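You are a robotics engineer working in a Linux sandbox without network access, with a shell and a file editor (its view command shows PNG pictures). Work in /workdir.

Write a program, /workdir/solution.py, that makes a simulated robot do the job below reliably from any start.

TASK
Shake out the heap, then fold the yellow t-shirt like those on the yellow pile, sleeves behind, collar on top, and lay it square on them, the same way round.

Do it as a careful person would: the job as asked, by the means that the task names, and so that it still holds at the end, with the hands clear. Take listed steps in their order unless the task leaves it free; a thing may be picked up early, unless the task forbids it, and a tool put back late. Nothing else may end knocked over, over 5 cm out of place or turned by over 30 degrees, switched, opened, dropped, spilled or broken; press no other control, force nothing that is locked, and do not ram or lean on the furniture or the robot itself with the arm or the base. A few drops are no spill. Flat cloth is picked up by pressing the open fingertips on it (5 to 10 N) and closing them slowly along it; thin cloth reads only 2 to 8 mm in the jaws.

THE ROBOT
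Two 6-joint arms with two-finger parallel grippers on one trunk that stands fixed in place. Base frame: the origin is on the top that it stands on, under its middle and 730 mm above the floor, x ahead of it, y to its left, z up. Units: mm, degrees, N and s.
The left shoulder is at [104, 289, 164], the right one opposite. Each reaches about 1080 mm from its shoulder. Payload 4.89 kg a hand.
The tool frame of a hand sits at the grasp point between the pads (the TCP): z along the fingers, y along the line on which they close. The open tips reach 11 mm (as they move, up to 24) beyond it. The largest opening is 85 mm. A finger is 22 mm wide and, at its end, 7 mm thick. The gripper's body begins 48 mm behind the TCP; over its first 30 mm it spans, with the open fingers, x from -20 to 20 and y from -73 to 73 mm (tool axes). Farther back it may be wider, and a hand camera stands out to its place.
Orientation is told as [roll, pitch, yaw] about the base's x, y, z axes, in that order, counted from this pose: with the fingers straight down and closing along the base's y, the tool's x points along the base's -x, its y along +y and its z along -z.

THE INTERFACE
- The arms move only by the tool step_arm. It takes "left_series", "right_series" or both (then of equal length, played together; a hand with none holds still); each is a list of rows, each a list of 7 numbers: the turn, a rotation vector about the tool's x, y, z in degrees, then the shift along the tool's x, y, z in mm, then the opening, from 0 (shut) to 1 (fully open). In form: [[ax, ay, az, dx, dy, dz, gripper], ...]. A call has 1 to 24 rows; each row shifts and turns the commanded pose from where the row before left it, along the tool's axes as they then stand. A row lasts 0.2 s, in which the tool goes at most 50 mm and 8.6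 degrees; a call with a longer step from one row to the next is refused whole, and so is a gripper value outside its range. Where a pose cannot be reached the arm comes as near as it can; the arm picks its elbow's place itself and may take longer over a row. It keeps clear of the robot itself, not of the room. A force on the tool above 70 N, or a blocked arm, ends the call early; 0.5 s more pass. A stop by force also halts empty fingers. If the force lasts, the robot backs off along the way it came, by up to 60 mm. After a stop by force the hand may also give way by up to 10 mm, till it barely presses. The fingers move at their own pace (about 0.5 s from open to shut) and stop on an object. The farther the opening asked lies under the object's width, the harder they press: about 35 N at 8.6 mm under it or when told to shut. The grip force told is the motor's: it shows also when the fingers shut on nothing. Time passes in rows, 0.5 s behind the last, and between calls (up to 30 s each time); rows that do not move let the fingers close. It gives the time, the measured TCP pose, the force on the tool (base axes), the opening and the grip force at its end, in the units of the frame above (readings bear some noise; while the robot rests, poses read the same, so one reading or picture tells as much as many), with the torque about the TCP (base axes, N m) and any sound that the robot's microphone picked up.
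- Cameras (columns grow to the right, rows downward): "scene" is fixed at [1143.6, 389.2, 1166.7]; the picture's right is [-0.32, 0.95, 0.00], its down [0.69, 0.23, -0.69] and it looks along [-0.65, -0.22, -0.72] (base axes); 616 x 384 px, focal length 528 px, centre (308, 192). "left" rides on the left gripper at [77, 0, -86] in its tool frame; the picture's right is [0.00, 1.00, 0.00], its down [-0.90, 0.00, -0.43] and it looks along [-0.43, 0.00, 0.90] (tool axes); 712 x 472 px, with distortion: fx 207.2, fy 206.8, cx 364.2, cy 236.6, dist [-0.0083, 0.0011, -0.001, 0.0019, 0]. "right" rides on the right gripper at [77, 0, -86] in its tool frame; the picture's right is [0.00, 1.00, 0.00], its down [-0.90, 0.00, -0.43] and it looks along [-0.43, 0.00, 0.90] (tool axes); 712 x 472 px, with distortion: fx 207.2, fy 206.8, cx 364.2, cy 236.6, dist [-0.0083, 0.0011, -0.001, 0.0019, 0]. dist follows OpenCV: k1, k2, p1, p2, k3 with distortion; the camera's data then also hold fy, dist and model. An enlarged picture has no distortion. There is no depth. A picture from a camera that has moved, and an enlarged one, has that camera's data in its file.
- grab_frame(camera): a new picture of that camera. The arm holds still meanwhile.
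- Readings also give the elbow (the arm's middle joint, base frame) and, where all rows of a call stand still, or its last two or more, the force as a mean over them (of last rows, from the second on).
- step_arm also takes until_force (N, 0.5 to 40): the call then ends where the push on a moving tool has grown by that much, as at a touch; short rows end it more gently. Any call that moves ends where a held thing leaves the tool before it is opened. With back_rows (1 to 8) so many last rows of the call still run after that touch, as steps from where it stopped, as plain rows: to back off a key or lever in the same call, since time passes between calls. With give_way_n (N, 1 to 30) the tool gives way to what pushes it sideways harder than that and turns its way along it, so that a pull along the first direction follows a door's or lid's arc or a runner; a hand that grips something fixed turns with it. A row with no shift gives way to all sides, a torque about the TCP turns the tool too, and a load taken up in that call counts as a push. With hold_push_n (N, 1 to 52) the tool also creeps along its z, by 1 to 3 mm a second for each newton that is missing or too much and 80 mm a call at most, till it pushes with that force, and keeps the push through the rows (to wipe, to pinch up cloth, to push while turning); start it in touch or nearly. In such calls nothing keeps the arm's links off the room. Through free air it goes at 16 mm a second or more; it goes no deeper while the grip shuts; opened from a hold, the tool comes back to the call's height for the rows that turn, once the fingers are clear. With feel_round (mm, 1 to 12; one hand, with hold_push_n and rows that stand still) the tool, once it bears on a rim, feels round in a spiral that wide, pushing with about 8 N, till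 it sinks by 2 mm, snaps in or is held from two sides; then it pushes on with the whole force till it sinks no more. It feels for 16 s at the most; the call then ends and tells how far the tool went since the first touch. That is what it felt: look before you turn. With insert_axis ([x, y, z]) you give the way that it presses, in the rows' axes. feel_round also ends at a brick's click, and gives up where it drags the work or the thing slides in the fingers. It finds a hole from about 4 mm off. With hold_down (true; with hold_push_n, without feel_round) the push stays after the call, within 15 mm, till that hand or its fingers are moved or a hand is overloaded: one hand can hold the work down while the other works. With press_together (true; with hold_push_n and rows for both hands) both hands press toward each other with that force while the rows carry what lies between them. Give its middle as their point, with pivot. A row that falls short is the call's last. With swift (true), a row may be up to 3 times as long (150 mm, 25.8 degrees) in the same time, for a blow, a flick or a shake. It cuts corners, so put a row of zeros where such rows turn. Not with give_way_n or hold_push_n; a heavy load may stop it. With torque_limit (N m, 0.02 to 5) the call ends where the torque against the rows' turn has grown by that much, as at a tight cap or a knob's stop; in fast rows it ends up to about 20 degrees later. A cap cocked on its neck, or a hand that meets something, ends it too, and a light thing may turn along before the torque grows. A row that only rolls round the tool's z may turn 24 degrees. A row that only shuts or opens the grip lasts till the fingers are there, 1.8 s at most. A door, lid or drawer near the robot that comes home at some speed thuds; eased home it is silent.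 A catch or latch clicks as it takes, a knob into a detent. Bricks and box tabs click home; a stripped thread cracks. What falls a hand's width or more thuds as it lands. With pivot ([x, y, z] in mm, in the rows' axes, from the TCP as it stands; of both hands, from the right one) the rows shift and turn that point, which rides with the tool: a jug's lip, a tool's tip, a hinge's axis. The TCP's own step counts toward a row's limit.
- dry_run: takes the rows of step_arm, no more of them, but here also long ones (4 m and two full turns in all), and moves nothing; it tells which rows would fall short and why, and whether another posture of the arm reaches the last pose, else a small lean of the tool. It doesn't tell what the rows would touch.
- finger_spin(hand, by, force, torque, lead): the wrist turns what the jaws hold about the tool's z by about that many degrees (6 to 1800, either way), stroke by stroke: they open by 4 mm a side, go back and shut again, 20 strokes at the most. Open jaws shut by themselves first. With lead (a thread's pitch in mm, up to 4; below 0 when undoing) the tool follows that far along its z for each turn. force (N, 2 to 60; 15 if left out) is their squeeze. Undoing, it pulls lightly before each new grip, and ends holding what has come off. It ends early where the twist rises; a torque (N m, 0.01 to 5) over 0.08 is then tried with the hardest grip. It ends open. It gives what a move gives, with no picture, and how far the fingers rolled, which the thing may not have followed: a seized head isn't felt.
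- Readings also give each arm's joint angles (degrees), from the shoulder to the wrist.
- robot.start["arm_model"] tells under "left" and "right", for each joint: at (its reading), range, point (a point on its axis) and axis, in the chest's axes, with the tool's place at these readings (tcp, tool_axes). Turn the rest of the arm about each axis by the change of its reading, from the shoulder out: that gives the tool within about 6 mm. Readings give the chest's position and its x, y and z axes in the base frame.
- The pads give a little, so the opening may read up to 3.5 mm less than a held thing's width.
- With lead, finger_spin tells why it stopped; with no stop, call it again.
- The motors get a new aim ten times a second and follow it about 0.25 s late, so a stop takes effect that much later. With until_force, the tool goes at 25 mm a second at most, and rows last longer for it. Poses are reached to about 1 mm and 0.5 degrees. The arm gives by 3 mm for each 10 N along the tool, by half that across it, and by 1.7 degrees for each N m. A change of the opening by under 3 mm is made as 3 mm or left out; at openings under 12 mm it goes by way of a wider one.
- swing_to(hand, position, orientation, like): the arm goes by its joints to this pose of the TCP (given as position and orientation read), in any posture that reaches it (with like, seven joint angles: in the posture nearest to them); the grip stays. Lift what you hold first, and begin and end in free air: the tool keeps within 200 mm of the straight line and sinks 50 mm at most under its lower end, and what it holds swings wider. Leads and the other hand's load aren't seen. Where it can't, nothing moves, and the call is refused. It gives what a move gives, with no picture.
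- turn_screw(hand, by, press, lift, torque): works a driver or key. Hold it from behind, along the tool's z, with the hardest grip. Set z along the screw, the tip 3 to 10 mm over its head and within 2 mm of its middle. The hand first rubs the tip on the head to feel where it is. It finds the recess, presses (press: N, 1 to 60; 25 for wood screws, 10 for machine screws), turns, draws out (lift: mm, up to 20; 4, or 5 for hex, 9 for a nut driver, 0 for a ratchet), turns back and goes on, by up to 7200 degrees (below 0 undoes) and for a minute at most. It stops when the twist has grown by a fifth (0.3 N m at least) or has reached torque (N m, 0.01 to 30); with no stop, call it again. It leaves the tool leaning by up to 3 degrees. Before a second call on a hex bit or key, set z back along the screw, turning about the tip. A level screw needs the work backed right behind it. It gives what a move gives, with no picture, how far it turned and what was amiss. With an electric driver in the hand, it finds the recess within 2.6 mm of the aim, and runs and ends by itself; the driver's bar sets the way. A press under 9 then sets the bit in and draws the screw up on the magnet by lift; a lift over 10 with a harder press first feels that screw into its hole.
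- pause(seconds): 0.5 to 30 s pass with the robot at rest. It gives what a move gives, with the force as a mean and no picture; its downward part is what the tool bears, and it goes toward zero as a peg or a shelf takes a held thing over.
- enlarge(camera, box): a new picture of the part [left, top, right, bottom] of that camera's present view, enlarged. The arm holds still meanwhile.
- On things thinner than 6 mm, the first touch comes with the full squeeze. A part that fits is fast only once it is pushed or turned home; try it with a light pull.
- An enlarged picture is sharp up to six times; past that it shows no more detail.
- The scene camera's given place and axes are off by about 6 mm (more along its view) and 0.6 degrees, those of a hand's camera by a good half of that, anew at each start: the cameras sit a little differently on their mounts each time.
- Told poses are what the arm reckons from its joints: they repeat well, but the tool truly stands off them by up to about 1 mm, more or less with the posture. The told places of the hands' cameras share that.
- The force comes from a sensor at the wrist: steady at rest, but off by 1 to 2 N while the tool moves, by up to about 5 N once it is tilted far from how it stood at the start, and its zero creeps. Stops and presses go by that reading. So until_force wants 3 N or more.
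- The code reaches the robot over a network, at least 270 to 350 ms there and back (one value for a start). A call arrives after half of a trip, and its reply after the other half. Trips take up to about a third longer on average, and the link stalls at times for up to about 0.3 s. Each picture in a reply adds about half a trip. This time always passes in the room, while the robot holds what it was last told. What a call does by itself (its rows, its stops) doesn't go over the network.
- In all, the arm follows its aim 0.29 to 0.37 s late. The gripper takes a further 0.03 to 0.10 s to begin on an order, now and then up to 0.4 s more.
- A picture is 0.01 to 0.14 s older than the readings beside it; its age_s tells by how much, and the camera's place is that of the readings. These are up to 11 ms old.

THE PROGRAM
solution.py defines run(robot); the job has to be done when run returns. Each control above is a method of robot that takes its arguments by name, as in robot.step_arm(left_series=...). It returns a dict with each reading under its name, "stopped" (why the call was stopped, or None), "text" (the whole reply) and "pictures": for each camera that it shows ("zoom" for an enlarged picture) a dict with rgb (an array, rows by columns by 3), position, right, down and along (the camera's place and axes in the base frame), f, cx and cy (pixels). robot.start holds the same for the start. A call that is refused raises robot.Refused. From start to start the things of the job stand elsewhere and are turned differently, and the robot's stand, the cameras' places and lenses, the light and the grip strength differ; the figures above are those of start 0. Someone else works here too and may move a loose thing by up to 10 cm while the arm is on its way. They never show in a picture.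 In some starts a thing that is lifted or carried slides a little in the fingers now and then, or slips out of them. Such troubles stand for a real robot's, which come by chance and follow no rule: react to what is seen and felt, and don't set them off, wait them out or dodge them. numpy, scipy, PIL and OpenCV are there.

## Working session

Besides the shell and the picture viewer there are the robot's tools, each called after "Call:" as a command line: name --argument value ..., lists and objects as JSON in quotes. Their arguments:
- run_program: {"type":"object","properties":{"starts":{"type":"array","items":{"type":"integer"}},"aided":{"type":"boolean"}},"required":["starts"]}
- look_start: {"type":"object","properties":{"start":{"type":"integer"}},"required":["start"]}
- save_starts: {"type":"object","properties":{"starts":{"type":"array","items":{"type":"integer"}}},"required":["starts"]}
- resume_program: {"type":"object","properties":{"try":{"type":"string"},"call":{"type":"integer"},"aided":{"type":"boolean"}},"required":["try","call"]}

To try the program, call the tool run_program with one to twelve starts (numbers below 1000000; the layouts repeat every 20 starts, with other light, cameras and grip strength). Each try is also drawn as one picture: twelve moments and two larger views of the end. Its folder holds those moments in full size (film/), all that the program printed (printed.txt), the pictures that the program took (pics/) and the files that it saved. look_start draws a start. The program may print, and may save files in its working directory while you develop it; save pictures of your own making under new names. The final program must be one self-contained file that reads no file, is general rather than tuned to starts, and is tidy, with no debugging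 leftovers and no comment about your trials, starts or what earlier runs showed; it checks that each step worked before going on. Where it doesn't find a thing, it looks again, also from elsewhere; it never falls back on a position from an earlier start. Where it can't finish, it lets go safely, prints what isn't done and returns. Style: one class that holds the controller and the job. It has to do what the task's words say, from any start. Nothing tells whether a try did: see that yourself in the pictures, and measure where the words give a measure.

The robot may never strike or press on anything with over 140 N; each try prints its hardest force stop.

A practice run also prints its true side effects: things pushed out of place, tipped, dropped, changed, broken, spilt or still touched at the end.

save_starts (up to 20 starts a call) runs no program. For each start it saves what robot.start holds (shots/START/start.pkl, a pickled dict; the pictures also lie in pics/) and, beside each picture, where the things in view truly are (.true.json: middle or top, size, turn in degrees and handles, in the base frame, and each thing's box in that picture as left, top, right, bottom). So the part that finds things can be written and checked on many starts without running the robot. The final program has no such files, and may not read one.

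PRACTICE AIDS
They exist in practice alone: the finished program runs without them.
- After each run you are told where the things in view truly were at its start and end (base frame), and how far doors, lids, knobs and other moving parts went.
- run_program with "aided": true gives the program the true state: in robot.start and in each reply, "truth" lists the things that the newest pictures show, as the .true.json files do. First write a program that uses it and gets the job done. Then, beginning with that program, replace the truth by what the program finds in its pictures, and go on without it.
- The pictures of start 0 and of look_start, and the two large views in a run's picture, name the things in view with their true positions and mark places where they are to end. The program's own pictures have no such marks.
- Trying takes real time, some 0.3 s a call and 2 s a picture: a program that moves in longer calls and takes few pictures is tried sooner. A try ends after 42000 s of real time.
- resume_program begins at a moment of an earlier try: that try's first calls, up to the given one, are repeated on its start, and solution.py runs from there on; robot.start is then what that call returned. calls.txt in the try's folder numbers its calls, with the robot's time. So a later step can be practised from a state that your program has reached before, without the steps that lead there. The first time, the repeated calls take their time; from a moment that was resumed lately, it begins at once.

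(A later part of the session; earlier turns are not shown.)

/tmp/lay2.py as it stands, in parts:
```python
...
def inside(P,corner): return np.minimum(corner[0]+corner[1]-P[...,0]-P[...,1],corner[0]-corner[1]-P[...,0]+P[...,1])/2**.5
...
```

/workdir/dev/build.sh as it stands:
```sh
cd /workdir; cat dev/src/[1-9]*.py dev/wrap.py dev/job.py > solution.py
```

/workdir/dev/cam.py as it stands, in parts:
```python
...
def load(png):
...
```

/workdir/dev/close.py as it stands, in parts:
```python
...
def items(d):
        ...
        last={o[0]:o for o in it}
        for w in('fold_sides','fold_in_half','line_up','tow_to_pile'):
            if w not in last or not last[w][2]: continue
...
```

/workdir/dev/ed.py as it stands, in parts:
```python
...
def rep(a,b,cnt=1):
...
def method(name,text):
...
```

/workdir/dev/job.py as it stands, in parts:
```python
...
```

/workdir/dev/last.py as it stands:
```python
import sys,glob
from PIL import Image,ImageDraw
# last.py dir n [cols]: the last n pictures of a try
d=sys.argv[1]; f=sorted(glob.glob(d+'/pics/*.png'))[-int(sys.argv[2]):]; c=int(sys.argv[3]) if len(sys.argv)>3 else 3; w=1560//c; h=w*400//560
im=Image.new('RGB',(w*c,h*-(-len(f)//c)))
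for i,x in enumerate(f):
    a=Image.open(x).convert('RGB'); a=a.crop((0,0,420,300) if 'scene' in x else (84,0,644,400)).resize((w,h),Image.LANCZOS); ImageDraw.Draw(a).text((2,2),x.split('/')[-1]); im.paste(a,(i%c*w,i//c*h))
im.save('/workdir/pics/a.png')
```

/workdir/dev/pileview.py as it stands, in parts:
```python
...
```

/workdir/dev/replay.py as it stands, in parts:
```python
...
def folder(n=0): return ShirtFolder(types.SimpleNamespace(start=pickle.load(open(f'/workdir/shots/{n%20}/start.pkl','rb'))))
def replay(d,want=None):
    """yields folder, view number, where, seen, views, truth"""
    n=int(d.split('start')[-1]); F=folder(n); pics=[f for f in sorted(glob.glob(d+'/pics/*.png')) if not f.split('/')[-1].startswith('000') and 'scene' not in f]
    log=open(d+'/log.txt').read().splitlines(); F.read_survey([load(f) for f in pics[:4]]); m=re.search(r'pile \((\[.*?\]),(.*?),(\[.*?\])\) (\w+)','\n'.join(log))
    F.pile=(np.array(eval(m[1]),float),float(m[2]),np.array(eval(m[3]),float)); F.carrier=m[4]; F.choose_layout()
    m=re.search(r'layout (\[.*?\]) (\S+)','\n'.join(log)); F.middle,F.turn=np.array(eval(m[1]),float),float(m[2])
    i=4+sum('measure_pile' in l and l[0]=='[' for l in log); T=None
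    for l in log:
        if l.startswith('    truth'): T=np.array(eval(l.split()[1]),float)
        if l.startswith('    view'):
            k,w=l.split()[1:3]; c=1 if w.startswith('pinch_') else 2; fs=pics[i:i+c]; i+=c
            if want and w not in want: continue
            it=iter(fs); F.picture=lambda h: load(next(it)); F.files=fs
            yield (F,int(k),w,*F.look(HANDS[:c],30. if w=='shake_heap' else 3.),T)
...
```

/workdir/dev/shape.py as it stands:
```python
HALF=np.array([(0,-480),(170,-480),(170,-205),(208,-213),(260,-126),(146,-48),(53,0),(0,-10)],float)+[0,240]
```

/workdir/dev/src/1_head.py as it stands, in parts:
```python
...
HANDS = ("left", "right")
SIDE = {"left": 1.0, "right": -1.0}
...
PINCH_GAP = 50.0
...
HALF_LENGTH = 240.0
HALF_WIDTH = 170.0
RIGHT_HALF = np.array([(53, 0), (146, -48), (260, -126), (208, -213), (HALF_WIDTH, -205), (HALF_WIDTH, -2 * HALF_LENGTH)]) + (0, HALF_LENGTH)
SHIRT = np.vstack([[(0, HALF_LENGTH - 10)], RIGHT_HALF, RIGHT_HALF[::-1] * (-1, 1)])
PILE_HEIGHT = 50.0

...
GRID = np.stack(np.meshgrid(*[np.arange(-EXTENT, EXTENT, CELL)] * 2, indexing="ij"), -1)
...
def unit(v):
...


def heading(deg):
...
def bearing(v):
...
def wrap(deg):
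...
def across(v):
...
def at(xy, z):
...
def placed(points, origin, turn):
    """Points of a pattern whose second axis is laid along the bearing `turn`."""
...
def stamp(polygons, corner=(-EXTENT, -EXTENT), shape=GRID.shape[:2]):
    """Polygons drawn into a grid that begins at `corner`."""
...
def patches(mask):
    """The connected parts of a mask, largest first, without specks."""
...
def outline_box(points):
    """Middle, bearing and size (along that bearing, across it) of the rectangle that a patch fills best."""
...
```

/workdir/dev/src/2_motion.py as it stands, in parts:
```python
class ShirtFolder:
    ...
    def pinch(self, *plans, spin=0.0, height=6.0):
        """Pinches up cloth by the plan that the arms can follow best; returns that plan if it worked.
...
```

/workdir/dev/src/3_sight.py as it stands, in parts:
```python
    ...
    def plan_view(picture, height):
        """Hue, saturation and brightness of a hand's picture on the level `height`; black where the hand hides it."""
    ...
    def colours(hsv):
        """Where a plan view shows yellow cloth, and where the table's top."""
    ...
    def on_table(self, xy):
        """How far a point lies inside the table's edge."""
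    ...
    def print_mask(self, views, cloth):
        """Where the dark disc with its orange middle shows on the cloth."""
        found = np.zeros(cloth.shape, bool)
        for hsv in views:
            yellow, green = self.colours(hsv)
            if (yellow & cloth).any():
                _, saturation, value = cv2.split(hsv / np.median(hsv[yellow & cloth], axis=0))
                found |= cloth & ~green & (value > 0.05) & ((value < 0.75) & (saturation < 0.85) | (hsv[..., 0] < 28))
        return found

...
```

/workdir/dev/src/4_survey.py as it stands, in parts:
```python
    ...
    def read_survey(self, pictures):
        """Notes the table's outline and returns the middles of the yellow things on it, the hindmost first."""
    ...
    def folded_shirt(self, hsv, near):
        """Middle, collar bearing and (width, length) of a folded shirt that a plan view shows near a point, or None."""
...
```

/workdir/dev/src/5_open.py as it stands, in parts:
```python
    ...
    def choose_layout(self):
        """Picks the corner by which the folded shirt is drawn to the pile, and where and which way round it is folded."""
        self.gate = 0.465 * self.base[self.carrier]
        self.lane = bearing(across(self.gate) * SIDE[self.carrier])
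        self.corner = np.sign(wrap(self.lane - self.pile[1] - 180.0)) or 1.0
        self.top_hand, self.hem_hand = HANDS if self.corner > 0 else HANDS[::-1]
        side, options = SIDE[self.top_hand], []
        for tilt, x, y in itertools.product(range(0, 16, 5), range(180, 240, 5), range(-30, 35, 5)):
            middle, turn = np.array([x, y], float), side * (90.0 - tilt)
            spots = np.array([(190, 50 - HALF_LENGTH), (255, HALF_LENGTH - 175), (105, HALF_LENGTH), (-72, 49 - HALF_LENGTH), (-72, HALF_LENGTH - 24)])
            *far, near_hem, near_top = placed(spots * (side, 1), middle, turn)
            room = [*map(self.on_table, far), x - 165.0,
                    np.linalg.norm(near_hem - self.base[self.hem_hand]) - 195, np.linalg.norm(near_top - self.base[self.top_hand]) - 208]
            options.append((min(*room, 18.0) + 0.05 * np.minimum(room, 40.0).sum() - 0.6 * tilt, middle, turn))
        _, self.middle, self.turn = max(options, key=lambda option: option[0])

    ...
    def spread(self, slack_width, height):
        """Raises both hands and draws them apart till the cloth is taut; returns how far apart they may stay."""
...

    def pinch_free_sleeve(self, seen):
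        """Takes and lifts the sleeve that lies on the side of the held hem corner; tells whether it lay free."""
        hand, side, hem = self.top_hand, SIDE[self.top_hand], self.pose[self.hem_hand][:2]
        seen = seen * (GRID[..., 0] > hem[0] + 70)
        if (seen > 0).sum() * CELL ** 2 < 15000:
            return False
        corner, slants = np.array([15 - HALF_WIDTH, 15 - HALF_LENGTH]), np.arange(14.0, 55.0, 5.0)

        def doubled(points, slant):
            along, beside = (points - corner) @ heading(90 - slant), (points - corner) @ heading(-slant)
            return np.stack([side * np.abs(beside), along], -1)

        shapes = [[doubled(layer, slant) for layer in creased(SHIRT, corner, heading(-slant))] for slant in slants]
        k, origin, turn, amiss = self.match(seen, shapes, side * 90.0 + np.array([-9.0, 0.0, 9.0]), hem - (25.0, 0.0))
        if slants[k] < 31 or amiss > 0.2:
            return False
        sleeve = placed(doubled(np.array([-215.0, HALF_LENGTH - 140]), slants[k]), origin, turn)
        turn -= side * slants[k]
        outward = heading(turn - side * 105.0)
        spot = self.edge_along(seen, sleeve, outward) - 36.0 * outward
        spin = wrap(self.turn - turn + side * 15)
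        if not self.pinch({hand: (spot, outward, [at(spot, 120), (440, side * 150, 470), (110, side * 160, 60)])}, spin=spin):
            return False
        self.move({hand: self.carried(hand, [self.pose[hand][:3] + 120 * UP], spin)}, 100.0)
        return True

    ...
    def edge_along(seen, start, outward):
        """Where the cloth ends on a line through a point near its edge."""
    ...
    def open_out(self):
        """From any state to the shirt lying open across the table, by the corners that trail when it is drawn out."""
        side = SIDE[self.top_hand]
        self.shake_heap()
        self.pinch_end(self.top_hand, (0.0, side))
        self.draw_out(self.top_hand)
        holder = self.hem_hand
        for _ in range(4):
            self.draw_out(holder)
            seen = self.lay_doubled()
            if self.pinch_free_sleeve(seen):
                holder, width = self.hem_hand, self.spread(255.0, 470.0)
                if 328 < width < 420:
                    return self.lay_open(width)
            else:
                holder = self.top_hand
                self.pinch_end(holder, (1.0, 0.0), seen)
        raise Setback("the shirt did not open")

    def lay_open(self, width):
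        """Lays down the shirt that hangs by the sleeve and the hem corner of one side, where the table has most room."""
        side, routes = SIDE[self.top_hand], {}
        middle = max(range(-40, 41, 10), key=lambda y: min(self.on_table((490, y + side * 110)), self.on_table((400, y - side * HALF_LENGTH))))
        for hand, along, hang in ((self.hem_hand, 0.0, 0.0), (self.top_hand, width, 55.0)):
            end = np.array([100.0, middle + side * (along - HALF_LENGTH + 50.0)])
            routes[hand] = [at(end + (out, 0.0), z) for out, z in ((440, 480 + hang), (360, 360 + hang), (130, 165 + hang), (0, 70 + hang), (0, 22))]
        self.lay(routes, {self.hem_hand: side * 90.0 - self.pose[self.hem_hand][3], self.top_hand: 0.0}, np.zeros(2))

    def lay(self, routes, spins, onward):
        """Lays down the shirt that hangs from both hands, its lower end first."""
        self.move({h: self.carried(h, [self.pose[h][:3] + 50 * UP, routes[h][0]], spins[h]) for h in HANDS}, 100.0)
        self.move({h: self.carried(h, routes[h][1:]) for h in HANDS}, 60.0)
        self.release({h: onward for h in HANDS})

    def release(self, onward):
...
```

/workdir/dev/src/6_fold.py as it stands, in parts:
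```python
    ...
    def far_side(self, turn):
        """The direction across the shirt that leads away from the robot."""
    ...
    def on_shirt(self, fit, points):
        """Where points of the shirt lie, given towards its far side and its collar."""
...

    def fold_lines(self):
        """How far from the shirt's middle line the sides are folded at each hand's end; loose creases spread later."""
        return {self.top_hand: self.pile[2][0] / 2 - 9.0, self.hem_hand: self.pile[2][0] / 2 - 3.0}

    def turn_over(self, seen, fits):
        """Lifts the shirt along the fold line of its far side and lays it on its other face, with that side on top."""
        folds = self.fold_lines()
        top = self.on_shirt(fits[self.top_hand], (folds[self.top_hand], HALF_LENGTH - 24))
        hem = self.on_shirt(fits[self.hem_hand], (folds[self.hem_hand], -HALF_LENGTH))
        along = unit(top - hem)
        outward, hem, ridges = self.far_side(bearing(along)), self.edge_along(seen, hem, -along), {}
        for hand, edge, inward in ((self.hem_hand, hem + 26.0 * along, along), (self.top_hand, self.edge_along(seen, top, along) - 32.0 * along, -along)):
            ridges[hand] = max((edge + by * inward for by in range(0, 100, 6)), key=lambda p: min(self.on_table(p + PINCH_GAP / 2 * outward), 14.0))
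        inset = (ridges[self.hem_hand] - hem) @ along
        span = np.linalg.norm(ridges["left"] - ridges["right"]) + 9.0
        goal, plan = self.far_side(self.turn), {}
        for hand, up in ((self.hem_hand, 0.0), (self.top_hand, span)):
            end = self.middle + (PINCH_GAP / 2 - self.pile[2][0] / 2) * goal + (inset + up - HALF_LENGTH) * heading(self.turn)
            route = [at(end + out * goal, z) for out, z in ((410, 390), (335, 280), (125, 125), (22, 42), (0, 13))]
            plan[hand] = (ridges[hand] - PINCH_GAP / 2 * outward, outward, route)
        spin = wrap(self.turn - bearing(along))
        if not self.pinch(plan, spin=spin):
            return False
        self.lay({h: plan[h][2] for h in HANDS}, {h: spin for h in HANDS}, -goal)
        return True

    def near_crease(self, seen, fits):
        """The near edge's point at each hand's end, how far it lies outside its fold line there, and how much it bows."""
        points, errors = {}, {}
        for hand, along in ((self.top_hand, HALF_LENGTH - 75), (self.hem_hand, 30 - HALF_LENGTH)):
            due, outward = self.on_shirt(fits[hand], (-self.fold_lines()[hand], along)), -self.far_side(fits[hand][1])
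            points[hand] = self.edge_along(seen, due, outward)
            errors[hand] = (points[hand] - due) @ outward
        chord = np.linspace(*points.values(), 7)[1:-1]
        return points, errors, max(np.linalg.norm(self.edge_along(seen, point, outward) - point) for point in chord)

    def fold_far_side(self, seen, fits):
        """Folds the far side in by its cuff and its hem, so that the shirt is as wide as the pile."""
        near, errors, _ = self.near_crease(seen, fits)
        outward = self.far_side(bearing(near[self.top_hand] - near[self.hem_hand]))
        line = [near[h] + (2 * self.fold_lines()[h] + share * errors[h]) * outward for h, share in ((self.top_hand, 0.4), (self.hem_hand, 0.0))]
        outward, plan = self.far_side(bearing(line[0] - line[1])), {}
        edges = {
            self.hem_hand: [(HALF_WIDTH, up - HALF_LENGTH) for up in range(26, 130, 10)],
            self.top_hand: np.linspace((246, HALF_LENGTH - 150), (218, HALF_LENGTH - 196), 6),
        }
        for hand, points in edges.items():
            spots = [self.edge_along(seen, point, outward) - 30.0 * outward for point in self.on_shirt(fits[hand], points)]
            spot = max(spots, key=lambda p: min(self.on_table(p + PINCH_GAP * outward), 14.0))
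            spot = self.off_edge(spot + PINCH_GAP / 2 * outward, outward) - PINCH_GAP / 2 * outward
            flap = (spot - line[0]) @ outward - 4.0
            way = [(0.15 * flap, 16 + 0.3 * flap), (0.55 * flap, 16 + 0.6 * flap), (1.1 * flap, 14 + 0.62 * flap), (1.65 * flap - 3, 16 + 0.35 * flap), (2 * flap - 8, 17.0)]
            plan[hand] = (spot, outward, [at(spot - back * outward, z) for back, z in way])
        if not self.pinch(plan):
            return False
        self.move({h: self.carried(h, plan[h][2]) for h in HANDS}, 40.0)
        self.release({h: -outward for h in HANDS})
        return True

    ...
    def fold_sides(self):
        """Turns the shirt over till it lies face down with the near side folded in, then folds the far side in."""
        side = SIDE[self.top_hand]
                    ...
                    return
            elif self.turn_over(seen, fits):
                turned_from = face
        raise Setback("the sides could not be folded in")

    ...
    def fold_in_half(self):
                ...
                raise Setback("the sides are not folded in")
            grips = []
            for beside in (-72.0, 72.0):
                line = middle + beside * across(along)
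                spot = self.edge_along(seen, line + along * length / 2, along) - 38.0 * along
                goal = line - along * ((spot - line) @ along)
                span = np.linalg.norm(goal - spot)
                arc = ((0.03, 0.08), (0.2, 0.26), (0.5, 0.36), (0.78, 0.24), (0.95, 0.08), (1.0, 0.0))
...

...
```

View /workdir/pics/a.png

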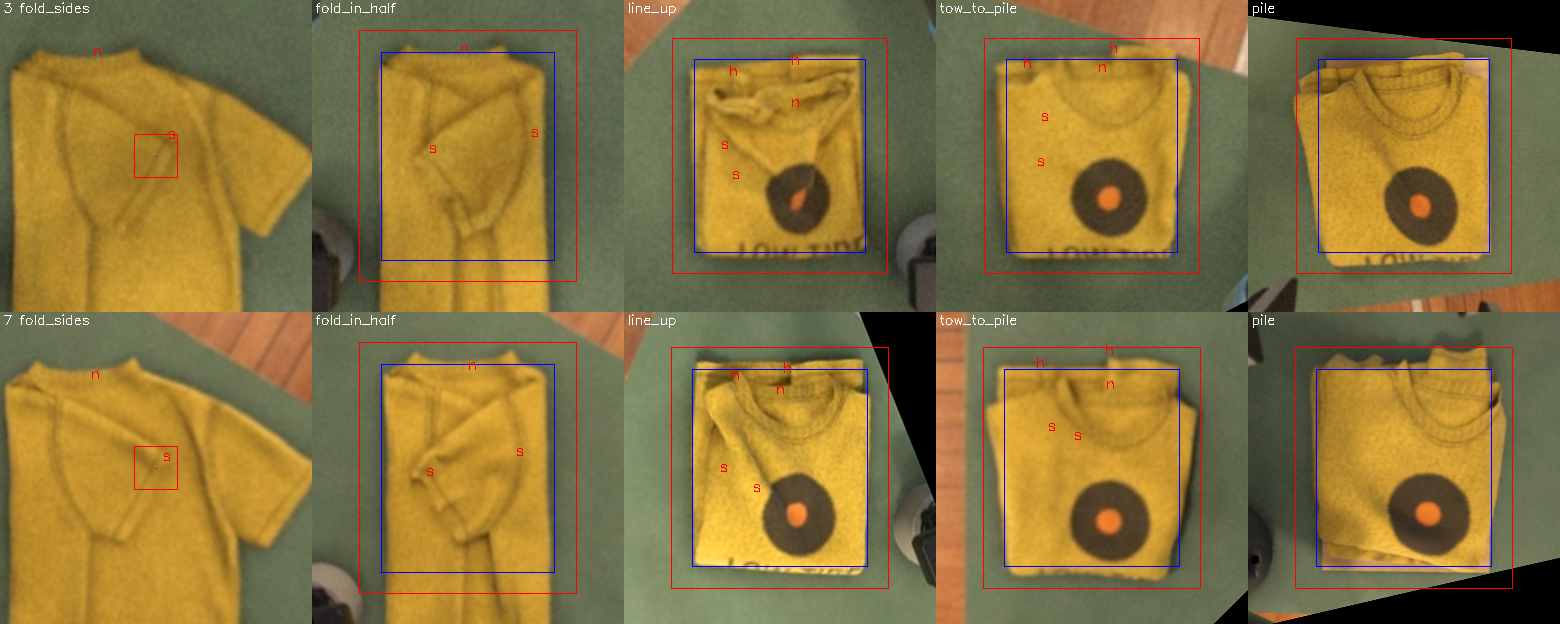

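```bash
cd /workdir; cat runs/017_start8/log.txt | cut -c1-160; cat > /tmp/t.py <<'EOF'
exec(open('/workdir/dev/replay.py').read())
for d in sorted(glob.glob('/workdir/runs/01[0137]_start*')):
    n=int(d.split('start')[-1]); F=folder(n); pics=[f for f in sorted(glob.glob(d+'/pics/*.png')) if not f.split('/')[-1].startswith('000') and 'scene' not in f]
    ms=F.read_survey([load(f) for f in pics[:4]])
    hsv=F.plan_view(load(pics[4]),PILE_HEIGHT); near=ms[0]
    yellow=F.colours(hsv)[0]&(np.linalg.norm(GRID-near,axis=-1)<270); hue,sat=np.median(hsv[yellow],axis=0)[:2]
    part=patches(yellow&(hsv[...,0]>hue-5)&(hsv[...,1]>0.84*sat))[0]; part=stamp([cv2.convexHull(GRID[part].astype(np.float32))[:,0]])>0
    m,a,s=outline_box(GRID[part]); inner=cv2.erode(np.uint8(part),np.ones((5,5),np.uint8))>0; pm=F.print_mask([hsv],inner)
    dark=inner&(hsv[...,2]<0.6*np.median(hsv[...,2][part]))
    r=F.folded_shirt(hsv,near); off=((GRID[dark].mean(0)-r[0])@np.array([heading(r[1]),across(heading(r[1]))]).T).round() if r else None
    print(d[-11:],len(ms),m.round(),a,s.round(),round(part.sum()*16/s.prod(),2),'print',pm.sum()*16,[p.sum()*16 for p in patches(pm)],'dark',dark.sum()*16,np.median(hsv[dark],0).round(2),np.median(hsv[yellow],0).round(2),'green',(F.colours(hsv)[1]&dark).sum()*16,off)
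EOF
python3 /tmp/t.py; python3 dev/last.py runs/017_start8 3
```

```text
    truth [[328,72,2],[371,137,1],[469,63,1],[296,136,3],[493,149,2]] open 0.17 top 128
[3|1.6] look_round   l[509,230,485,0,-4,0] F0 g85.2/0 r[509,-231,485,0,-4,0] F1 g85.2/0
[15|6.7] look_round   l[-144,212,486,-85,0,4] F1 g85.2/0 r[-145,-210,484,85,0,-4] F1 g85.2/0
[24|10.0] measure_pile   r[-395,-159,384,120,2,-4] F1 g85.2/0
[28|11.8] look_round   r[-145,-211,484,85,-1,-4] F1 g85.2/0
[35|16.1] look_round   l[508,230,485,0,-4,0] F1 g85.2/0 r[508,-229,485,0,-4,0] F0 g85.2/0
STOPPED the pile is not in viewTraceback (most recent call last):
  File "/tmp/t.py", line 5, in <module>
    hsv=F.plan_view(load(pics[4]),PILE_HEIGHT); near=ms[0]
                                                     ~~^^^
IndexError: list index out of range
```

View /workdir/pics/a.png

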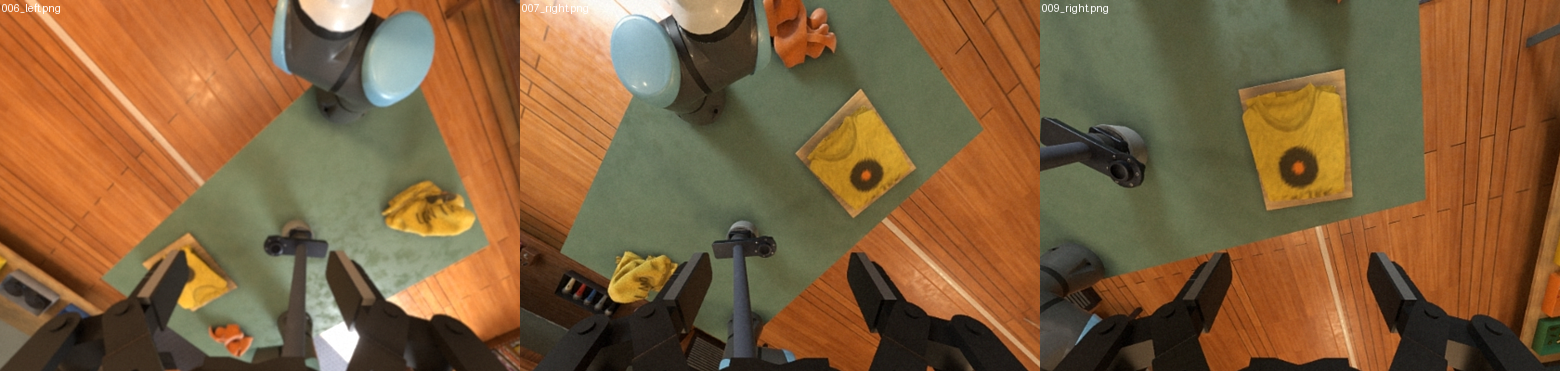

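```bash
cd /workdir; sed -i 's/^    hsv=F.plan_view(load(pics\[4\])/    if not ms: continue\n    hsv=F.plan_view(load(pics[4])/; s/01\[0137\]/01[137]/' /tmp/t.py; python3 /tmp/t.py
```

```text
/011_start0 1 [-456. -297.] 46.0 [203. 225.] 1.0 print 4576 [np.int64(4544)] dark 5280 [38.22  0.58  0.27] [42.72  0.76  0.69] green 0 [-41.   8.]
/011_start1 1 [-456. -296.] 45.0 [199. 223.] 1.01 print 4160 [np.int64(4112)] dark 4944 [35.58  0.62  0.32] [40.7   0.79  0.81] green 0 [-40.   7.]
/011_start2 1 [-336. -177.] 49.0 [201. 226.] 1.0 print 4624 [np.int64(4560)] dark 4832 [37.8   0.57  0.32] [42.29  0.76  0.74] green 0 [-41.   7.]
/011_start3 1 [-381. -147.] 39.0 [198. 222.] 1.0 print 4128 [np.int64(4080)] dark 4656 [36.15  0.63  0.31] [40.51  0.79  0.73] green 0 [-40.   8.]
/011_start4 1 [-455. -294.] 46.0 [203. 227.] 1.0 print 3504 [np.int64(3088)] dark 4992 [34.91  0.57  0.42] [43.48  0.69  0.99] green 0 [-41.   7.]
/011_start5 1 [-419. -183.] 45.0 [196. 223.] 1.0 print 3632 [np.int64(3584)] dark 4752 [35.14  0.66  0.26] [38.44  0.79  0.65] green 0 [-39.   5.]
/013_start0 1 [-456. -298.] 45.0 [202. 226.] 1.0 print 4576 [np.int64(4480)] dark 5312 [38.19  0.59  0.27] [42.68  0.76  0.69] green 0 [-41.   8.]
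/013_start1 1 [-456. -296.] 45.0 [199. 223.] 1.01 print 4176 [np.int64(4112)] dark 4976 [35.51  0.63  0.32] [40.69  0.79  0.81] green 0 [-40.   7.]
/013_start2 1 [-335. -177.] 49.0 [201. 226.] 1.0 print 4640 [np.int64(4544)] dark 4832 [37.84  0.57  0.32] [42.25  0.76  0.74] green 0 [-42.   7.]
/013_start3 1 [-381. -147.] 37.0 [198. 222.] 1.0 print 4176 [np.int64(4128)] dark 4704 [36.15  0.63  0.31] [40.52  0.79  0.73] green 0 [-40.   6.]
/013_start4 1 [-456. -294.] 45.0 [202. 226.] 1.0 print 3536 [np.int64(3120)] dark 5072 [34.85  0.57  0.42] [43.55  0.69  0.99] green 0 [-41.   7.]
/013_start6 1 [-441. -290.] 58.0 [206. 232.] 1.0 print 4992 [np.int64(4896)] dark 5584 [37.77  0.58  0.27] [42.19  0.77  0.7 ] green 0 [-42.   9.]
017_start10 1 [-484. -259.] 50.0 [200. 225.] 1.0 print 4224 [np.int64(4176)] dark 5104 [36.58  0.62  0.27] [41.27  0.78  0.69] green 0 [-40.   7.]
/017_start3 1 [-381. -147.] 37.0 [198. 222.] 1.0 print 4256 [np.int64(4176)] dark 4720 [36.07  0.62  0.31] [40.56  0.79  0.73] green 0 [-40.   6.]
/017_start5 1 [-419. -183.] 45.0 [196. 223.] 1.0 print 3632 [np.int64(3552)] dark 4768 [35.09  0.66  0.26] [38.45  0.79  0.65] green 0 [-39.   5.]
/017_start6 1 [-440. -290.] 58.0 [206. 232.] 1.0 print 4992 [np.int64(4912)] dark 5584 [37.75  0.58  0.27] [42.19  0.77  0.7 ] green 0 [-41.   9.]
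/017_start7 1 [-202.  513.] 47.0 [226. 201.] 1.0 print 4976 [np.int64(4880)] dark 4896 [34.93  0.58  0.29] [40.42  0.77  0.66] green 0 [-43.   9.]
/017_start8 1 [-361. -210.] 39.0 [202. 226.] 1.0 print 3152 [] dark 5184 [34.36  0.69  0.27] [38.77  0.8   0.69] green 0 None
```

```bash
cd /workdir; sed -i "s/c=1 if w.startswith('pinch_') else 2/c=1 if w.startswith('pinch_') or w=='lay_doubled' else 2/" dev/replay.py; cat > /tmp/t.py <<'EOF'
exec(open('/workdir/dev/replay.py').read())
def areas(F,views,inside):
    out=[]
    for crit in (lambda s,v:v<0.5,lambda s,v:(v<0.75)&(s<0.85),lambda s,v:(v<0.6)&(s<0.95),lambda s,v:v+2*s<2.35,lambda s,v:v+1.5*s<1.9):
        f=np.zeros(inside.shape,bool)
        for hsv in views:
            y,g=F.colours(hsv); _,s,v=cv2.split(hsv/np.median(hsv[y&inside],axis=0)); f|=inside&~g&(v>0.05)&((crit(s,v)&(v<0.75))|(hsv[...,0]<28))
        out.append(int(cv2.morphologyEx(np.uint8(f),cv2.MORPH_OPEN,np.ones((3,3),np.uint8)).sum()*16))
    return out
for d in sorted(glob.glob('/workdir/runs/01[37]_start*')):
    if d.endswith('t8'):
        F=folder(8); hsv=F.plan_view(load(d+'/pics/009_right.png'),50); print(areas(F,[hsv],np.linalg.norm(GRID-(-361,-210),axis=-1)<95)); continue
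    for F,k,w,seen,views,T in replay(d,['fold_sides','line_up','tow_to_pile']):
        print(d[-11:],k,w,areas(F,views,cv2.erode(np.uint8(seen>0),np.ones((7,7),np.uint8))>0))
EOF
python3 /tmp/t.py
```

```text
/013_start0 6 fold_sides [0, 0, 0, 0, 0]
/013_start0 7 fold_sides [0, 0, 0, 0, 0]
/013_start0 8 fold_sides [0, 0, 0, 0, 0]
/013_start1 6 fold_sides [224, 0, 0, 0, 0]
/013_start1 7 fold_sides [0, 0, 0, 0, 0]
/013_start1 8 fold_sides [0, 0, 0, 0, 0]
/013_start2 6 fold_sides [0, 0, 0, 0, 0]
/013_start2 7 fold_sides [0, 0, 0, 0, 0]
/013_start2 8 fold_sides [0, 0, 0, 0, 0]
/013_start4 6 fold_sides [0, 0, 0, 0, 0]
/013_start4 7 fold_sides [0, 0, 0, 0, 0]
/013_start4 8 fold_sides [0, 0, 0, 0, 0]
/013_start6 6 fold_sides [0, 144, 240, 288, 192]
017_start10 10 fold_sides [5936, 5328, 5648, 5872, 5904]
017_start10 11 fold_sides [0, 0, 0, 0, 0]
017_start10 12 fold_sides [0, 0, 0, 0, 0]
/017_start3 6 fold_sides [0, 0, 0, 0, 0]
/017_start3 7 fold_sides [0, 0, 0, 0, 0]
/017_start3 8 fold_sides [0, 0, 0, 0, 0]
/017_start3 10 line_up [5840, 5808, 6400, 6320, 6304]
/017_start3 11 tow_to_pile [7360, 7216, 7696, 7632, 7632]
/017_start5 6 fold_sides [5744, 5264, 5696, 5824, 5920]
/017_start5 7 fold_sides [0, 0, 0, 0, 0]
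/017_start5 8 fold_sides [0, 0, 0, 0, 0]
/017_start6 6 fold_sides [0, 0, 0, 0, 0]
/017_start6 7 fold_sides [0, 0, 0, 0, 0]
/017_start6 8 fold_sides [0, 0, 0, 0, 0]
/017_start7 6 fold_sides [0, 0, 0, 0, 0]
/017_start7 7 fold_sides [0, 0, 0, 0, 0]
/017_start7 8 fold_sides [0, 0, 0, 0, 0]
/017_start7 10 line_up [6816, 6816, 7136, 7024, 7024]
/017_start7 11 tow_to_pile [7232, 7056, 7680, 7520, 7520]
[5392, 1984, 5040, 5024, 5184]
```

```bash
cd /workdir/dev; cat > /tmp/e6.py <<'EOF'
import sys; sys.path.insert(0,'/workdir/dev')
from ed import *
rep("((value < 0.75) & (saturation < 0.85) | (hsv[..., 0] < 28))\n        return found","((value < 0.75) & (value + 1.5 * saturation < 1.9) | (hsv[..., 0] < 28))\n        return cv2.morphologyEx(np.uint8(found), cv2.MORPH_OPEN, np.ones((3, 3), np.uint8)) > 0")
rep('''    def pinch_free_sleeve(self, seen):
        """Takes and lifts the sleeve that lies''','''    def pinch_free_shoulder(self, seen):
        """Takes and lifts the shoulder that lies''')
rep("""        sleeve = placed(doubled(np.array([-215.0, HALF_LENGTH - 140]), slants[k]), origin, turn)
        turn -= side * slants[k]
        outward = heading(turn - side * 105.0)
        spot = self.edge_along(seen, sleeve, outward) - 36.0 * outward
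        spin = wrap(self.turn - turn + side * 15)
        if not self.pinch({hand: (spot, outward, [at(spot, 120), (440, side * 150, 470), (110, side * 160, 60)])}, spin=spin):
""","""        shoulder = placed(doubled(np.array([-SHOULDER, HALF_LENGTH - 36]), slants[k]), origin, turn)
        turn -= side * slants[k]
        along, outward = heading(turn), self.far_side(turn)
        spot = self.edge_along(seen, shoulder, along) - 32.0 * along - PINCH_GAP / 2 * outward
        spin = wrap(side * 90.0 - turn)
        if not self.pinch({hand: (spot, outward, [at(spot, 120), (440, side * 190, 450), (110, side * 190, 40)])}, spin=spin):
""")
rep("""            if self.pinch_free_sleeve(seen):
                holder, width = self.hem_hand, self.spread(255.0, 470.0)
                if 328 < width < 420:""","""            if self.pinch_free_shoulder(seen):
                holder, width = self.hem_hand, self.spread(340.0, 450.0)
                if 370 < width < 490:""")
rep("HALF_WIDTH = 170.0\n","HALF_WIDTH = 170.0\nSHOULDER = 122.0\nSLEEVE = 260.0\n")
rep("(260, -126)","(SLEEVE, -126)")
method('lay_open','''
    def lay_open(self, width):
        """Lays down the shirt that hangs by the shoulder and the hem corner of one side, where the table has most room."""
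        side, outward = SIDE[self.top_hand], np.array([1.0, 0.0])
        middle = max(range(-20, 41, 10), key=lambda y: min(self.on_table((490, y + side * 110)), self.on_table((420, y - side * HALF_LENGTH))))
        hem = np.array([100.0, middle - side * (HALF_LENGTH - 28)])
        routes = {self.hem_hand: self.way_down(hem, outward, SLEEVE + 150), self.top_hand: self.way_down(hem + (5, side * width), outward, SLEEVE + SHOULDER)}
        self.lay(routes, {self.hem_hand: side * 90.0 - self.pose[self.hem_hand][3], self.top_hand: 0.0}, -outward)

    @staticmethod
    def way_down(end, outward, hang):
        """The way of a hand that lays down cloth of this hanging length, so that it lies `outward` of the way's end."""
        way = np.vstack([hang * np.array([(1.16, 1.1), (0.95, 0.8), (0.355, 0.355)]), (22, 42), (0, 13)])
        return [at(end + out * outward, z) for out, z in way]
''')
method('fold_lines','''
    def near_fold(self):
        """How far from the shirt's middle line the first side is folded at each hand's end.

        The front rolls towards that crease when the folded shirt is moved, so it lies wide of the half width.
        """
        return {self.top_hand: self.pile[2][0] / 2, self.hem_hand: self.pile[2][0] / 2 + 4.0}
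''')
method('turn_over','''
    def turn_over(self, seen, fits, folds):
        """Lifts the shirt along a line on its far side and lays it on its other face, with that side folded in on top."""
        top = self.on_shirt(fits[self.top_hand], (folds[self.top_hand], HALF_LENGTH - 26))
        hem = self.on_shirt(fits[self.hem_hand], (folds[self.hem_hand], -HALF_LENGTH))
        along = unit(top - hem)
        top, hem = self.edge_along(seen, top, along), self.edge_along(seen, hem, -along)
        outward, ridges = self.far_side(bearing(along)), {}
        for hand, edge, inward in ((self.hem_hand, hem + 26.0 * along, along), (self.top_hand, top - 32.0 * along, -along)):
            ridges[hand] = max((edge + by * inward for by in range(0, 100, 6)), key=lambda p: min(self.on_table(p + PINCH_GAP / 2 * outward), 14.0))
        span, goal = np.linalg.norm(ridges["left"] - ridges["right"]), self.far_side(self.turn)
        end = self.middle + (33.0 - self.pile[2][0] / 2) * goal + ((ridges[self.hem_hand] - hem) @ along - HALF_LENGTH) * heading(self.turn)

        def routes(width):
            return {h: self.way_down(end + up * heading(self.turn), goal, SLEEVE + folds[h]) for h, up in ((self.hem_hand, 0.0), (self.top_hand, width))}

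        spin = wrap(self.turn - bearing(along))
        if not self.pinch({h: (ridges[h] - PINCH_GAP / 2 * outward, outward, routes(span)[h]) for h in HANDS}, spin=spin):
            return False
        pleated = np.linalg.norm(top - hem) < 2 * HALF_LENGTH - 52
        self.lay(routes(self.spread(span, 400.0) if pleated else span + 9.0), {h: spin for h in HANDS}, -goal)
        return True
''')
rep("(-self.fold_lines()[hand], along)","(-self.near_fold()[hand], along)")
rep("""        line = [near[h] + (2 * self.fold_lines()[h] + share * errors[h]) * outward for h, share in ((self.top_hand, 0.4), (self.hem_hand, 0.0))]
""","""        widths = {self.top_hand: self.pile[2][0] - 22.0 + 0.4 * errors[self.top_hand], self.hem_hand: self.pile[2][0] - 4.0}
        line = [near[h] + width * outward for h, width in widths.items()]
""")
rep('''so that the shirt is as wide as the pile."""''','''to the pile's width; narrower at the shoulders, which spread later."""''')
rep("""            elif self.turn_over(seen, fits):
                turned_from = face
""","""            elif face == "front" and errors[self.top_hand] > -40:
                if self.turn_over(seen, fits, self.near_fold()):
                    turned_from = "front"
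            elif self.turn_over(seen, fits, dict.fromkeys(HANDS, 116.0)):
                turned_from = "back" if face == "back" else None
""")
rep("""            grips = []
            for beside in (-72.0, 72.0):
                line = middle + beside * across(along)
                spot = self.edge_along(seen, line + along * length / 2, along) - 38.0 * along
                goal = line - along * ((spot - line) @ along)
""","""            top, hem = (np.mean([self.edge_along(seen, middle + end * along + 90.0 * out, out) for out in np.outer((1, -1), across(along))], axis=0) for end in (170.0, -170.0))
            grips = []
            for beside in np.outer((-70.0, 70.0), across(along)):
                spot = self.edge_along(seen, top + beside + 60.0 * along, along) - 38.0 * along
                goal = hem + beside - along * ((spot - top) @ along + 10.0)
""")
rep("""np.array([(190, 50 - HALF_LENGTH), (255, HALF_LENGTH - 175), (105, HALF_LENGTH), (-72, 49 - HALF_LENGTH), (-72, HALF_LENGTH - 24)])""","""np.array([(192, 56 - HALF_LENGTH), (255, HALF_LENGTH - 180), (100, HALF_LENGTH), (-72, 45 - HALF_LENGTH), (-78, HALF_LENGTH - 24)])""")
EOF
python3 /tmp/e6.py; sed -i 's/s.now\[.t.\]>130/s.now["t"]>150/' job.py; sh build.sh; (LEN=2.5 FLAT=down python3 fake.py 0 3 2>&1 | cut -c1-200) & (python3 fake.py 1 2>&1 | cut -c1-300); wait; grep -v "^\[\|truth\|path\|dry" /tmp/fake/{0,1}/log.txt | cut -c1-150 | head -70
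```

```text
0 sim 112s real 13s box [-133. -103.] [160. 193.] ['path line_up (-11,left mast,{l:[121,-49,24,62,-18,-27,50] r:[56,-172,26,62,3,-10,50]}) 0.0s']
3 sim 114s real 12s box [-104. -120.] [174. 187.] ['path tow_to_pile (-14,right joints,{l:[430,420,330,-10,0,0,85] r:[64,-198,124,239,-19,-31,50]}) 0.1s']
1 sim 286s real 34s box [ 95. 442.] [579. 931.] []
/tmp/fake/0/log.txt:pile ([-459,-297],-45,[205,226]) right edges 552 664
/tmp/fake/0/log.txt:layout [205,-25] 90
/tmp/fake/0/log.txt:    view 1 fold_sides
/tmp/fake/0/log.txt:    match (15,[234,-20],81,0.02)
/tmp/fake/0/log.txt:    crease {l:70 r:66} 76 fits {l:([236,-24],81) r:([235,-22],81)}
/tmp/fake/0/log.txt:    print False 0
/tmp/fake/0/log.txt:    view 2 fold_sides
/tmp/fake/0/log.txt:    match (2,[224,-28],90,0.10)
/tmp/fake/0/log.txt:    crease {l:-14 r:4} 24 fits {l:([202,-39],87) r:([226,-20],90)}
/tmp/fake/0/log.txt:    view 3 fold_sides
/tmp/fake/0/log.txt:    match (0,[222,-26],92,0.08)
/tmp/fake/0/log.txt:    crease {l:-28 r:-16} 36 fits {l:([227,-34],98) r:([227,-21],88)}
/tmp/fake/0/log.txt:    print False 0
/tmp/fake/0/log.txt:    crease {l:-28 r:-16} 36 fits {l:([227,-34],98) r:([227,-21],88)}
/tmp/fake/0/log.txt:    view 4 fold_in_half
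/tmp/fake/0/log.txt:    box [228,-33] 95 [174,462]
/tmp/fake/0/log.txt:    view 5 line_up
/tmp/fake/0/log.txt:    box [241,-145] 89 [183,225]
/tmp/fake/0/log.txt:    view 6 tow_to_pile
/tmp/fake/0/log.txt:    box [210,-168] 151 [233,231]
/tmp/fake/0/log.txt:result ([-438,-286],-43,[244,250])
/tmp/fake/1/log.txt:pile ([-470,-292],-45,[202,226]) right edges 548 648
/tmp/fake/1/log.txt:layout [195,-20] 90
/tmp/fake/1/log.txt:    view 1 shake_heap
/tmp/fake/1/log.txt:    view 2 pinch_end
/tmp/fake/1/log.txt:    view 3 pinch_end
/tmp/fake/1/log.txt:    view 4 pinch_end
/tmp/fake/1/log.txt:    width 411
/tmp/fake/1/log.txt:    view 5 lay_doubled
/tmp/fake/1/log.txt:    view 6 pinch_end
/tmp/fake/1/log.txt:    width 420
/tmp/fake/1/log.txt:    view 7 lay_doubled
/tmp/fake/1/log.txt:    view 8 pinch_end
/tmp/fake/1/log.txt:    width 417
/tmp/fake/1/log.txt:    view 9 lay_doubled
/tmp/fake/1/log.txt:    view 10 pinch_end
/tmp/fake/1/log.txt:    width 464
/tmp/fake/1/log.txt:    view 11 lay_doubled
/tmp/fake/1/log.txt:    match (6,[177,-255],87,0.03)
/tmp/fake/1/log.txt:    width 428
/tmp/fake/1/log.txt:    view 12 fold_sides
/tmp/fake/1/log.txt:    match (8,[228,12],90,0.09)
/tmp/fake/1/log.txt:    crease {l:0.00 r:56} 16 fits {l:([228,-18],102) r:([228,17],93)}
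/tmp/fake/1/log.txt:    print False 0
/tmp/fake/1/log.txt:    width 344
/tmp/fake/1/log.txt:    view 13 fold_sides
/tmp/fake/1/log.txt:    match (0,[202,-31],94,0.13)
/tmp/fake/1/log.txt:    crease {l:-26 r:-2.00} 48 fits {l:([207,-46],98) r:([219,-9],88)}
/tmp/fake/1/log.txt:    view 14 fold_sides
/tmp/fake/1/log.txt:    match (0,[208,-12],90,0.11)
/tmp/fake/1/log.txt:    crease {l:-42 r:-14} 20 fits {l:([243,-43],108) r:([210,-12],90)}
/tmp/fake/1/log.txt:    print False 0
/tmp/fake/1/log.txt:    view 15 fold_sides
/tmp/fake/1/log.txt:    match (1,[201,-18],94,0.10)
/tmp/fake/1/log.txt:    crease {l:-18 r:10} 28 fits {l:([190,-21],92) r:([213,1],92)}
/tmp/fake/1/log.txt:    view 16 fold_sides
/tmp/fake/1/log.txt:    match (0,[214,-18],92,0.11)
/tmp/fake/1/log.txt:    crease {l:-40 r:-14} 46 fits {l:([209,-28],104) r:([219,-13],88)}
/tmp/fake/1/log.txt:    print False 0
/tmp/fake/1/log.txt:    view 17 fold_sides
/tmp/fake/1/log.txt:    match (0,[210,-10],92,0.11)
/tmp/fake/1/log.txt:    crease {l:-34 r:-2.00} 28 fits {l:([182,-23],88) r:([217,-3],92)}
/tmp/fake/1/log.txt:    view 18 fold_sides
/tmp/fake/1/log.txt:    match (1,[214,-18],92,0.09)
/tmp/fake/1/log.txt:    crease {l:-18 r:6} 42 fits {l:([219,-26],98) r:([217,-15],92)}
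/tmp/fake/1/log.txt:    print False 0
/tmp/fake/1/log.txt:SETBACK the sides could not be folded in
```

Call:
run_program --starts '[5,6,8,9,10,11]' --aided true

```text
start 5: the program ran to its end; ended at 308 s after 131 calls; force stops 0; side effects: none; picture: runs/018_start5/film.png
truly, at the start (base frame, mm): yellow band t-shirt middle [279.0, 225.0, 35.0], its own corners (two of the hem, then the upper outer ends) [[232.0, 159.0, 2.0], [257.0, 233.0, 1.0], [371.0, 186.0, 1.0], [185.0, 213.0, 3.0]], the middle of its top edge [373.0, 275.0, 2.0], 17% lying open
truly, at the end (base frame, mm): yellow band t-shirt middle [300.0, 10.0, 30.0], its own corners (two of the hem, then the upper outer ends) [[340.0, 80.0, 12.0], [253.0, 79.0, 77.0], [353.0, 38.0, 1.0], [245.0, 50.0, 1.0]], the middle of its top edge [359.0, -76.0, 8.0], 23% lying open

start 6: the program ran to its end; ended at 219 s after 99 calls; force stops 0; side effects: none; picture: runs/018_start6/film.png
truly, at the start (base frame, mm): yellow band t-shirt middle [298.0, 10.0, 35.0], its own corners (two of the hem, then the upper outer ends) [[224.0, -24.0, 2.0], [283.0, 28.0, 1.0], [358.0, -70.0, 1.0], [211.0, 46.0, 3.0]], the middle of its top edge [404.0, 6.0, 2.0], 17% lying open
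truly, at the end (base frame, mm): yellow band t-shirt middle [-433.0, -274.0, 58.0], its own corners (two of the hem, then the upper outer ends) [[-312.0, -292.0, 39.0], [-359.0, -395.0, 40.0], [-369.0, -312.0, 57.0], [-404.0, -221.0, 59.0]], the middle of its top edge [-334.0, -306.0, 52.0], 28% lying open; folded yellow band t-shirt middle [-490.0, -293.0, 40.0], turned -123.0 degrees; shirt board middle [-448.0, -288.0, 5.0], turned -124.0 degrees

start 8: the program ran to its end; ended at 209 s after 93 calls; force stops 0; side effects: none; picture: runs/018_start8/film.png
truly, at the start (base frame, mm): yellow band t-shirt middle [390.0, 124.0, 35.0], its own corners (two of the hem, then the upper outer ends) [[328.0, 72.0, 2.0], [371.0, 137.0, 1.0], [469.0, 63.0, 1.0], [296.0, 136.0, 3.0]], the middle of its top edge [493.0, 149.0, 2.0], 17% lying open
truly, at the end (base frame, mm): yellow band t-shirt middle [295.0, 42.0, 34.0], its own corners (two of the hem, then the upper outer ends) [[312.0, -10.0, 54.0], [367.0, -6.0, 14.0], [334.0, -8.0, 1.0], [278.0, 83.0, 1.0]], the middle of its top edge [288.0, 5.0, 1.0], 16% lying open

start 9: the program ran to its end; ended at 193 s after 86 calls; force stops 0; side effects: none; picture: runs/018_start9/film.png
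truly, at the start (base frame, mm): yellow band t-shirt middle [213.0, -245.0, 35.0], its own corners (two of the hem, then the upper outer ends) [[151.0, -192.0, 2.0], [223.0, -224.0, 1.0], [166.0, -333.0, 1.0], [209.0, -150.0, 3.0]], the middle of its top edge [254.0, -343.0, 2.0], 17% lying open
truly, at the end (base frame, mm): yellow band t-shirt middle [289.0, 19.0, 29.0], its own corners (two of the hem, then the upper outer ends) [[223.0, -25.0, 4.0], [262.0, 93.0, 5.0], [334.0, -29.0, 1.0], [375.0, 95.0, 10.0]], the middle of its top edge [358.0, 37.0, 7.0], 19% lying open

start 10: the program ran to its end; ended at 229 s after 105 calls; force stops 0; side effects: none; picture: runs/018_start10/film.png
truly, at the start (base frame, mm): yellow band t-shirt middle [225.0, 145.0, 35.0], its own corners (two of the hem, then the upper outer ends) [[185.0, 75.0, 2.0], [203.0, 151.0, 1.0], [321.0, 116.0, 1.0], [133.0, 124.0, 3.0]], the middle of its top edge [314.0, 205.0, 2.0], 17% lying open
truly, at the end (base frame, mm): yellow band t-shirt middle [-480.0, -246.0, 62.0], its own corners (two of the hem, then the upper outer ends) [[-345.0, -270.0, 61.0], [-402.0, -334.0, 59.0], [-427.0, -245.0, 71.0], [-468.0, -202.0, 62.0]], the middle of its top edge [-390.0, -309.0, 57.0], 28% lying open; folded yellow band t-shirt middle [-484.0, -258.0, 40.0], turned -129.0 degrees; folded yellow band t-shirt middle [-492.0, -259.0, 19.0], turned -131.0 degrees; shirt board middle [-489.0, -262.0, 5.0], turned -130.0 degrees

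start 11: the program ran to its end; ended at 203 s after 91 calls; force stops 0; side effects: none; picture: runs/018_start11/film.png
truly, at the start (base frame, mm): yellow band t-shirt middle [320.0, 197.0, 35.0], its own corners (two of the hem, then the upper outer ends) [[246.0, 166.0, 2.0], [307.0, 215.0, 1.0], [377.0, 115.0, 1.0], [234.0, 237.0, 3.0]], the middle of its top edge [426.0, 189.0, 2.0], 17% lying open
truly, at the end (base frame, mm): yellow band t-shirt middle [-385.0, -214.0, 61.0], its own corners (two of the hem, then the upper outer ends) [[-251.0, -252.0, 61.0], [-324.0, -311.0, 63.0], [-335.0, -257.0, 61.0], [-363.0, -227.0, 55.0]], the middle of its top edge [-295.0, -269.0, 60.0], 30% lying open; folded yellow band t-shirt middle [-384.0, -222.0, 40.0], turned -134.0 degrees; folded yellow band t-shirt middle [-392.0, -223.0, 19.0], turned -136.0 degrees; shirt board middle [-389.0, -226.0, 5.0], turned -135.0 degrees
```

```bash
cd /workdir; for n in 5 6 8 9 10 11; do echo "== $n"; grep -v "^\[\|truth\|path\|dry\|pinch_end\|fits.*fits" runs/018_start$n/log.txt | sed 's/ fits.*//' | tr -s ' ' | tr '\n' ';' | cut -c1-1500; echo; grep SHORT runs/018_start$n/log.txt | grep -v spread | cut -c1-200; done; python3 dev/close.py 018 6 10 11
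```

```text
== 5
pile ([-420,-184],-44,[196,222]) right edges 704 612;layout [190,-15] 90; view 1 shake_heap; width 501; view 5 lay_doubled; match (4,[178,-280],96,0.10); width 430; view 6 fold_sides; match (0,[74,99],68,0.51);SETBACK the shirt does not lie open; view 7 shake_heap; width 490; view 11 lay_doubled; width 490; view 13 lay_doubled; match (4,[160,-237],104,0.39); width 490; view 15 lay_doubled; match (4,[156,-205],104,0.58); width 472; view 17 lay_doubled;SETBACK the shirt did not open;

== 6
pile ([-441,-291],-33,[207,232]) right edges 584 692;layout [220,-30] 90; view 1 shake_heap; width 498; view 5 lay_doubled; match (6,[186,-263],99,0.07); width 397; view 6 fold_sides; match (9,[216,-8],90,0.03); crease {l:40 r:32} 12; print False 0; view 7 fold_sides; match (7,[244,-24],90,0.02); crease {l:16 r:20} 8; view 8 fold_sides; match (5,[228,-20],90,0.03); crease {l:12 r:0.00} 2.00; print False 0; crease {l:12 r:0.00} 2.00; view 9 fold_in_half; box [214,-28] 90 [191,477]; view 10 line_up; box [217,-159] 91 [199,234]; view 11 tow_to_pile; box [215,-171] 150 [232,222];result ([-452,-290],-28,[241,262]);

== 8
pile ([-362,-210],-51,[201,226]) right edges 704 676;layout [230,-10] 90; view 1 shake_heap; width 495; view 5 lay_doubled; match (3,[166,-281],102,0.30); width 489; view 7 lay_doubled; match (7,[107,-303],81,0.12); width 364; width 459; view 9 lay_doubled; match (6,[120,-275],78,0.15); width 358; width 480; view 11 lay_doubled; match (7,[111,-295],81,0.11); width 353;SETBACK the shirt did not open;

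== 9
pile ([-144,521],-137,[204,225]) left edges 680 644;layout [225,-10] 90; view 1 shake_heap; width 503; view 5 lay_doubled; match (3,[116,-264],90,0.13); width 497; view 7 lay_doubled; match (4,[156,-221],104,0.25); width 517; view 9 lay_doubled; width 559; view 11 lay_doubled; match (5,[202,-315],96,0.24);SETBACK the shirt did not open;

== 10
pile ([-484,-259],-40,[201,225]) right edges 560 616;layout [190,-15] 90; view 1 shake_heap; width 524; view 5 lay_doubled; match (6,[188,-299],90,0.03); width 394; view 6 fold_sides; match (5,[197,11],92,0.04); crease {l:18 r:34} 20; print False 0; view 7 fold_sides; match (6,[217,-13],92,0.03); crease {l:22 r:26} 10; view 8 fold_sides; match (4,[202,-5],92,0.04); crease {l:10 r:6} 4; print False 0; crease {l:10 r:6} 4; view 9 fold_in_half; box [196,-14] 90 [196,472]; view 10 line_up; box [204,-154] 80 [199,223]; view 11 tow_to_pile; box [220,-184] 151 [215,231];result ([-478,-252],-32,[214,233]);

== 11
pile ([-389,-225],-46,[202,228]) right edges 716 676;layout [230,-10] 90; view 1 shake_heap; width 539; view 5 lay_doubled; match (6,[136,-287],90,0.05); width 393; view 6 fold_sides; match (6,[209,67],92,0.04); crease {l:22 r:26} 20; print True 3920; view 7 fold_sides; match (3,[244,-4],90,0.02); crease {l:-2.00 r:2.00} 4; print False 0; crease {l:-2.00 r:2.00} 4; view 8 fold_in_half; box [245,-14] 93 [196,475]; view 9 line_up; box [258,-152] 93 [203,226]; view 10 tow_to_pile; box [223,-172] 150 [227,221];result ([-383,-218],-40,[230,239]);
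```

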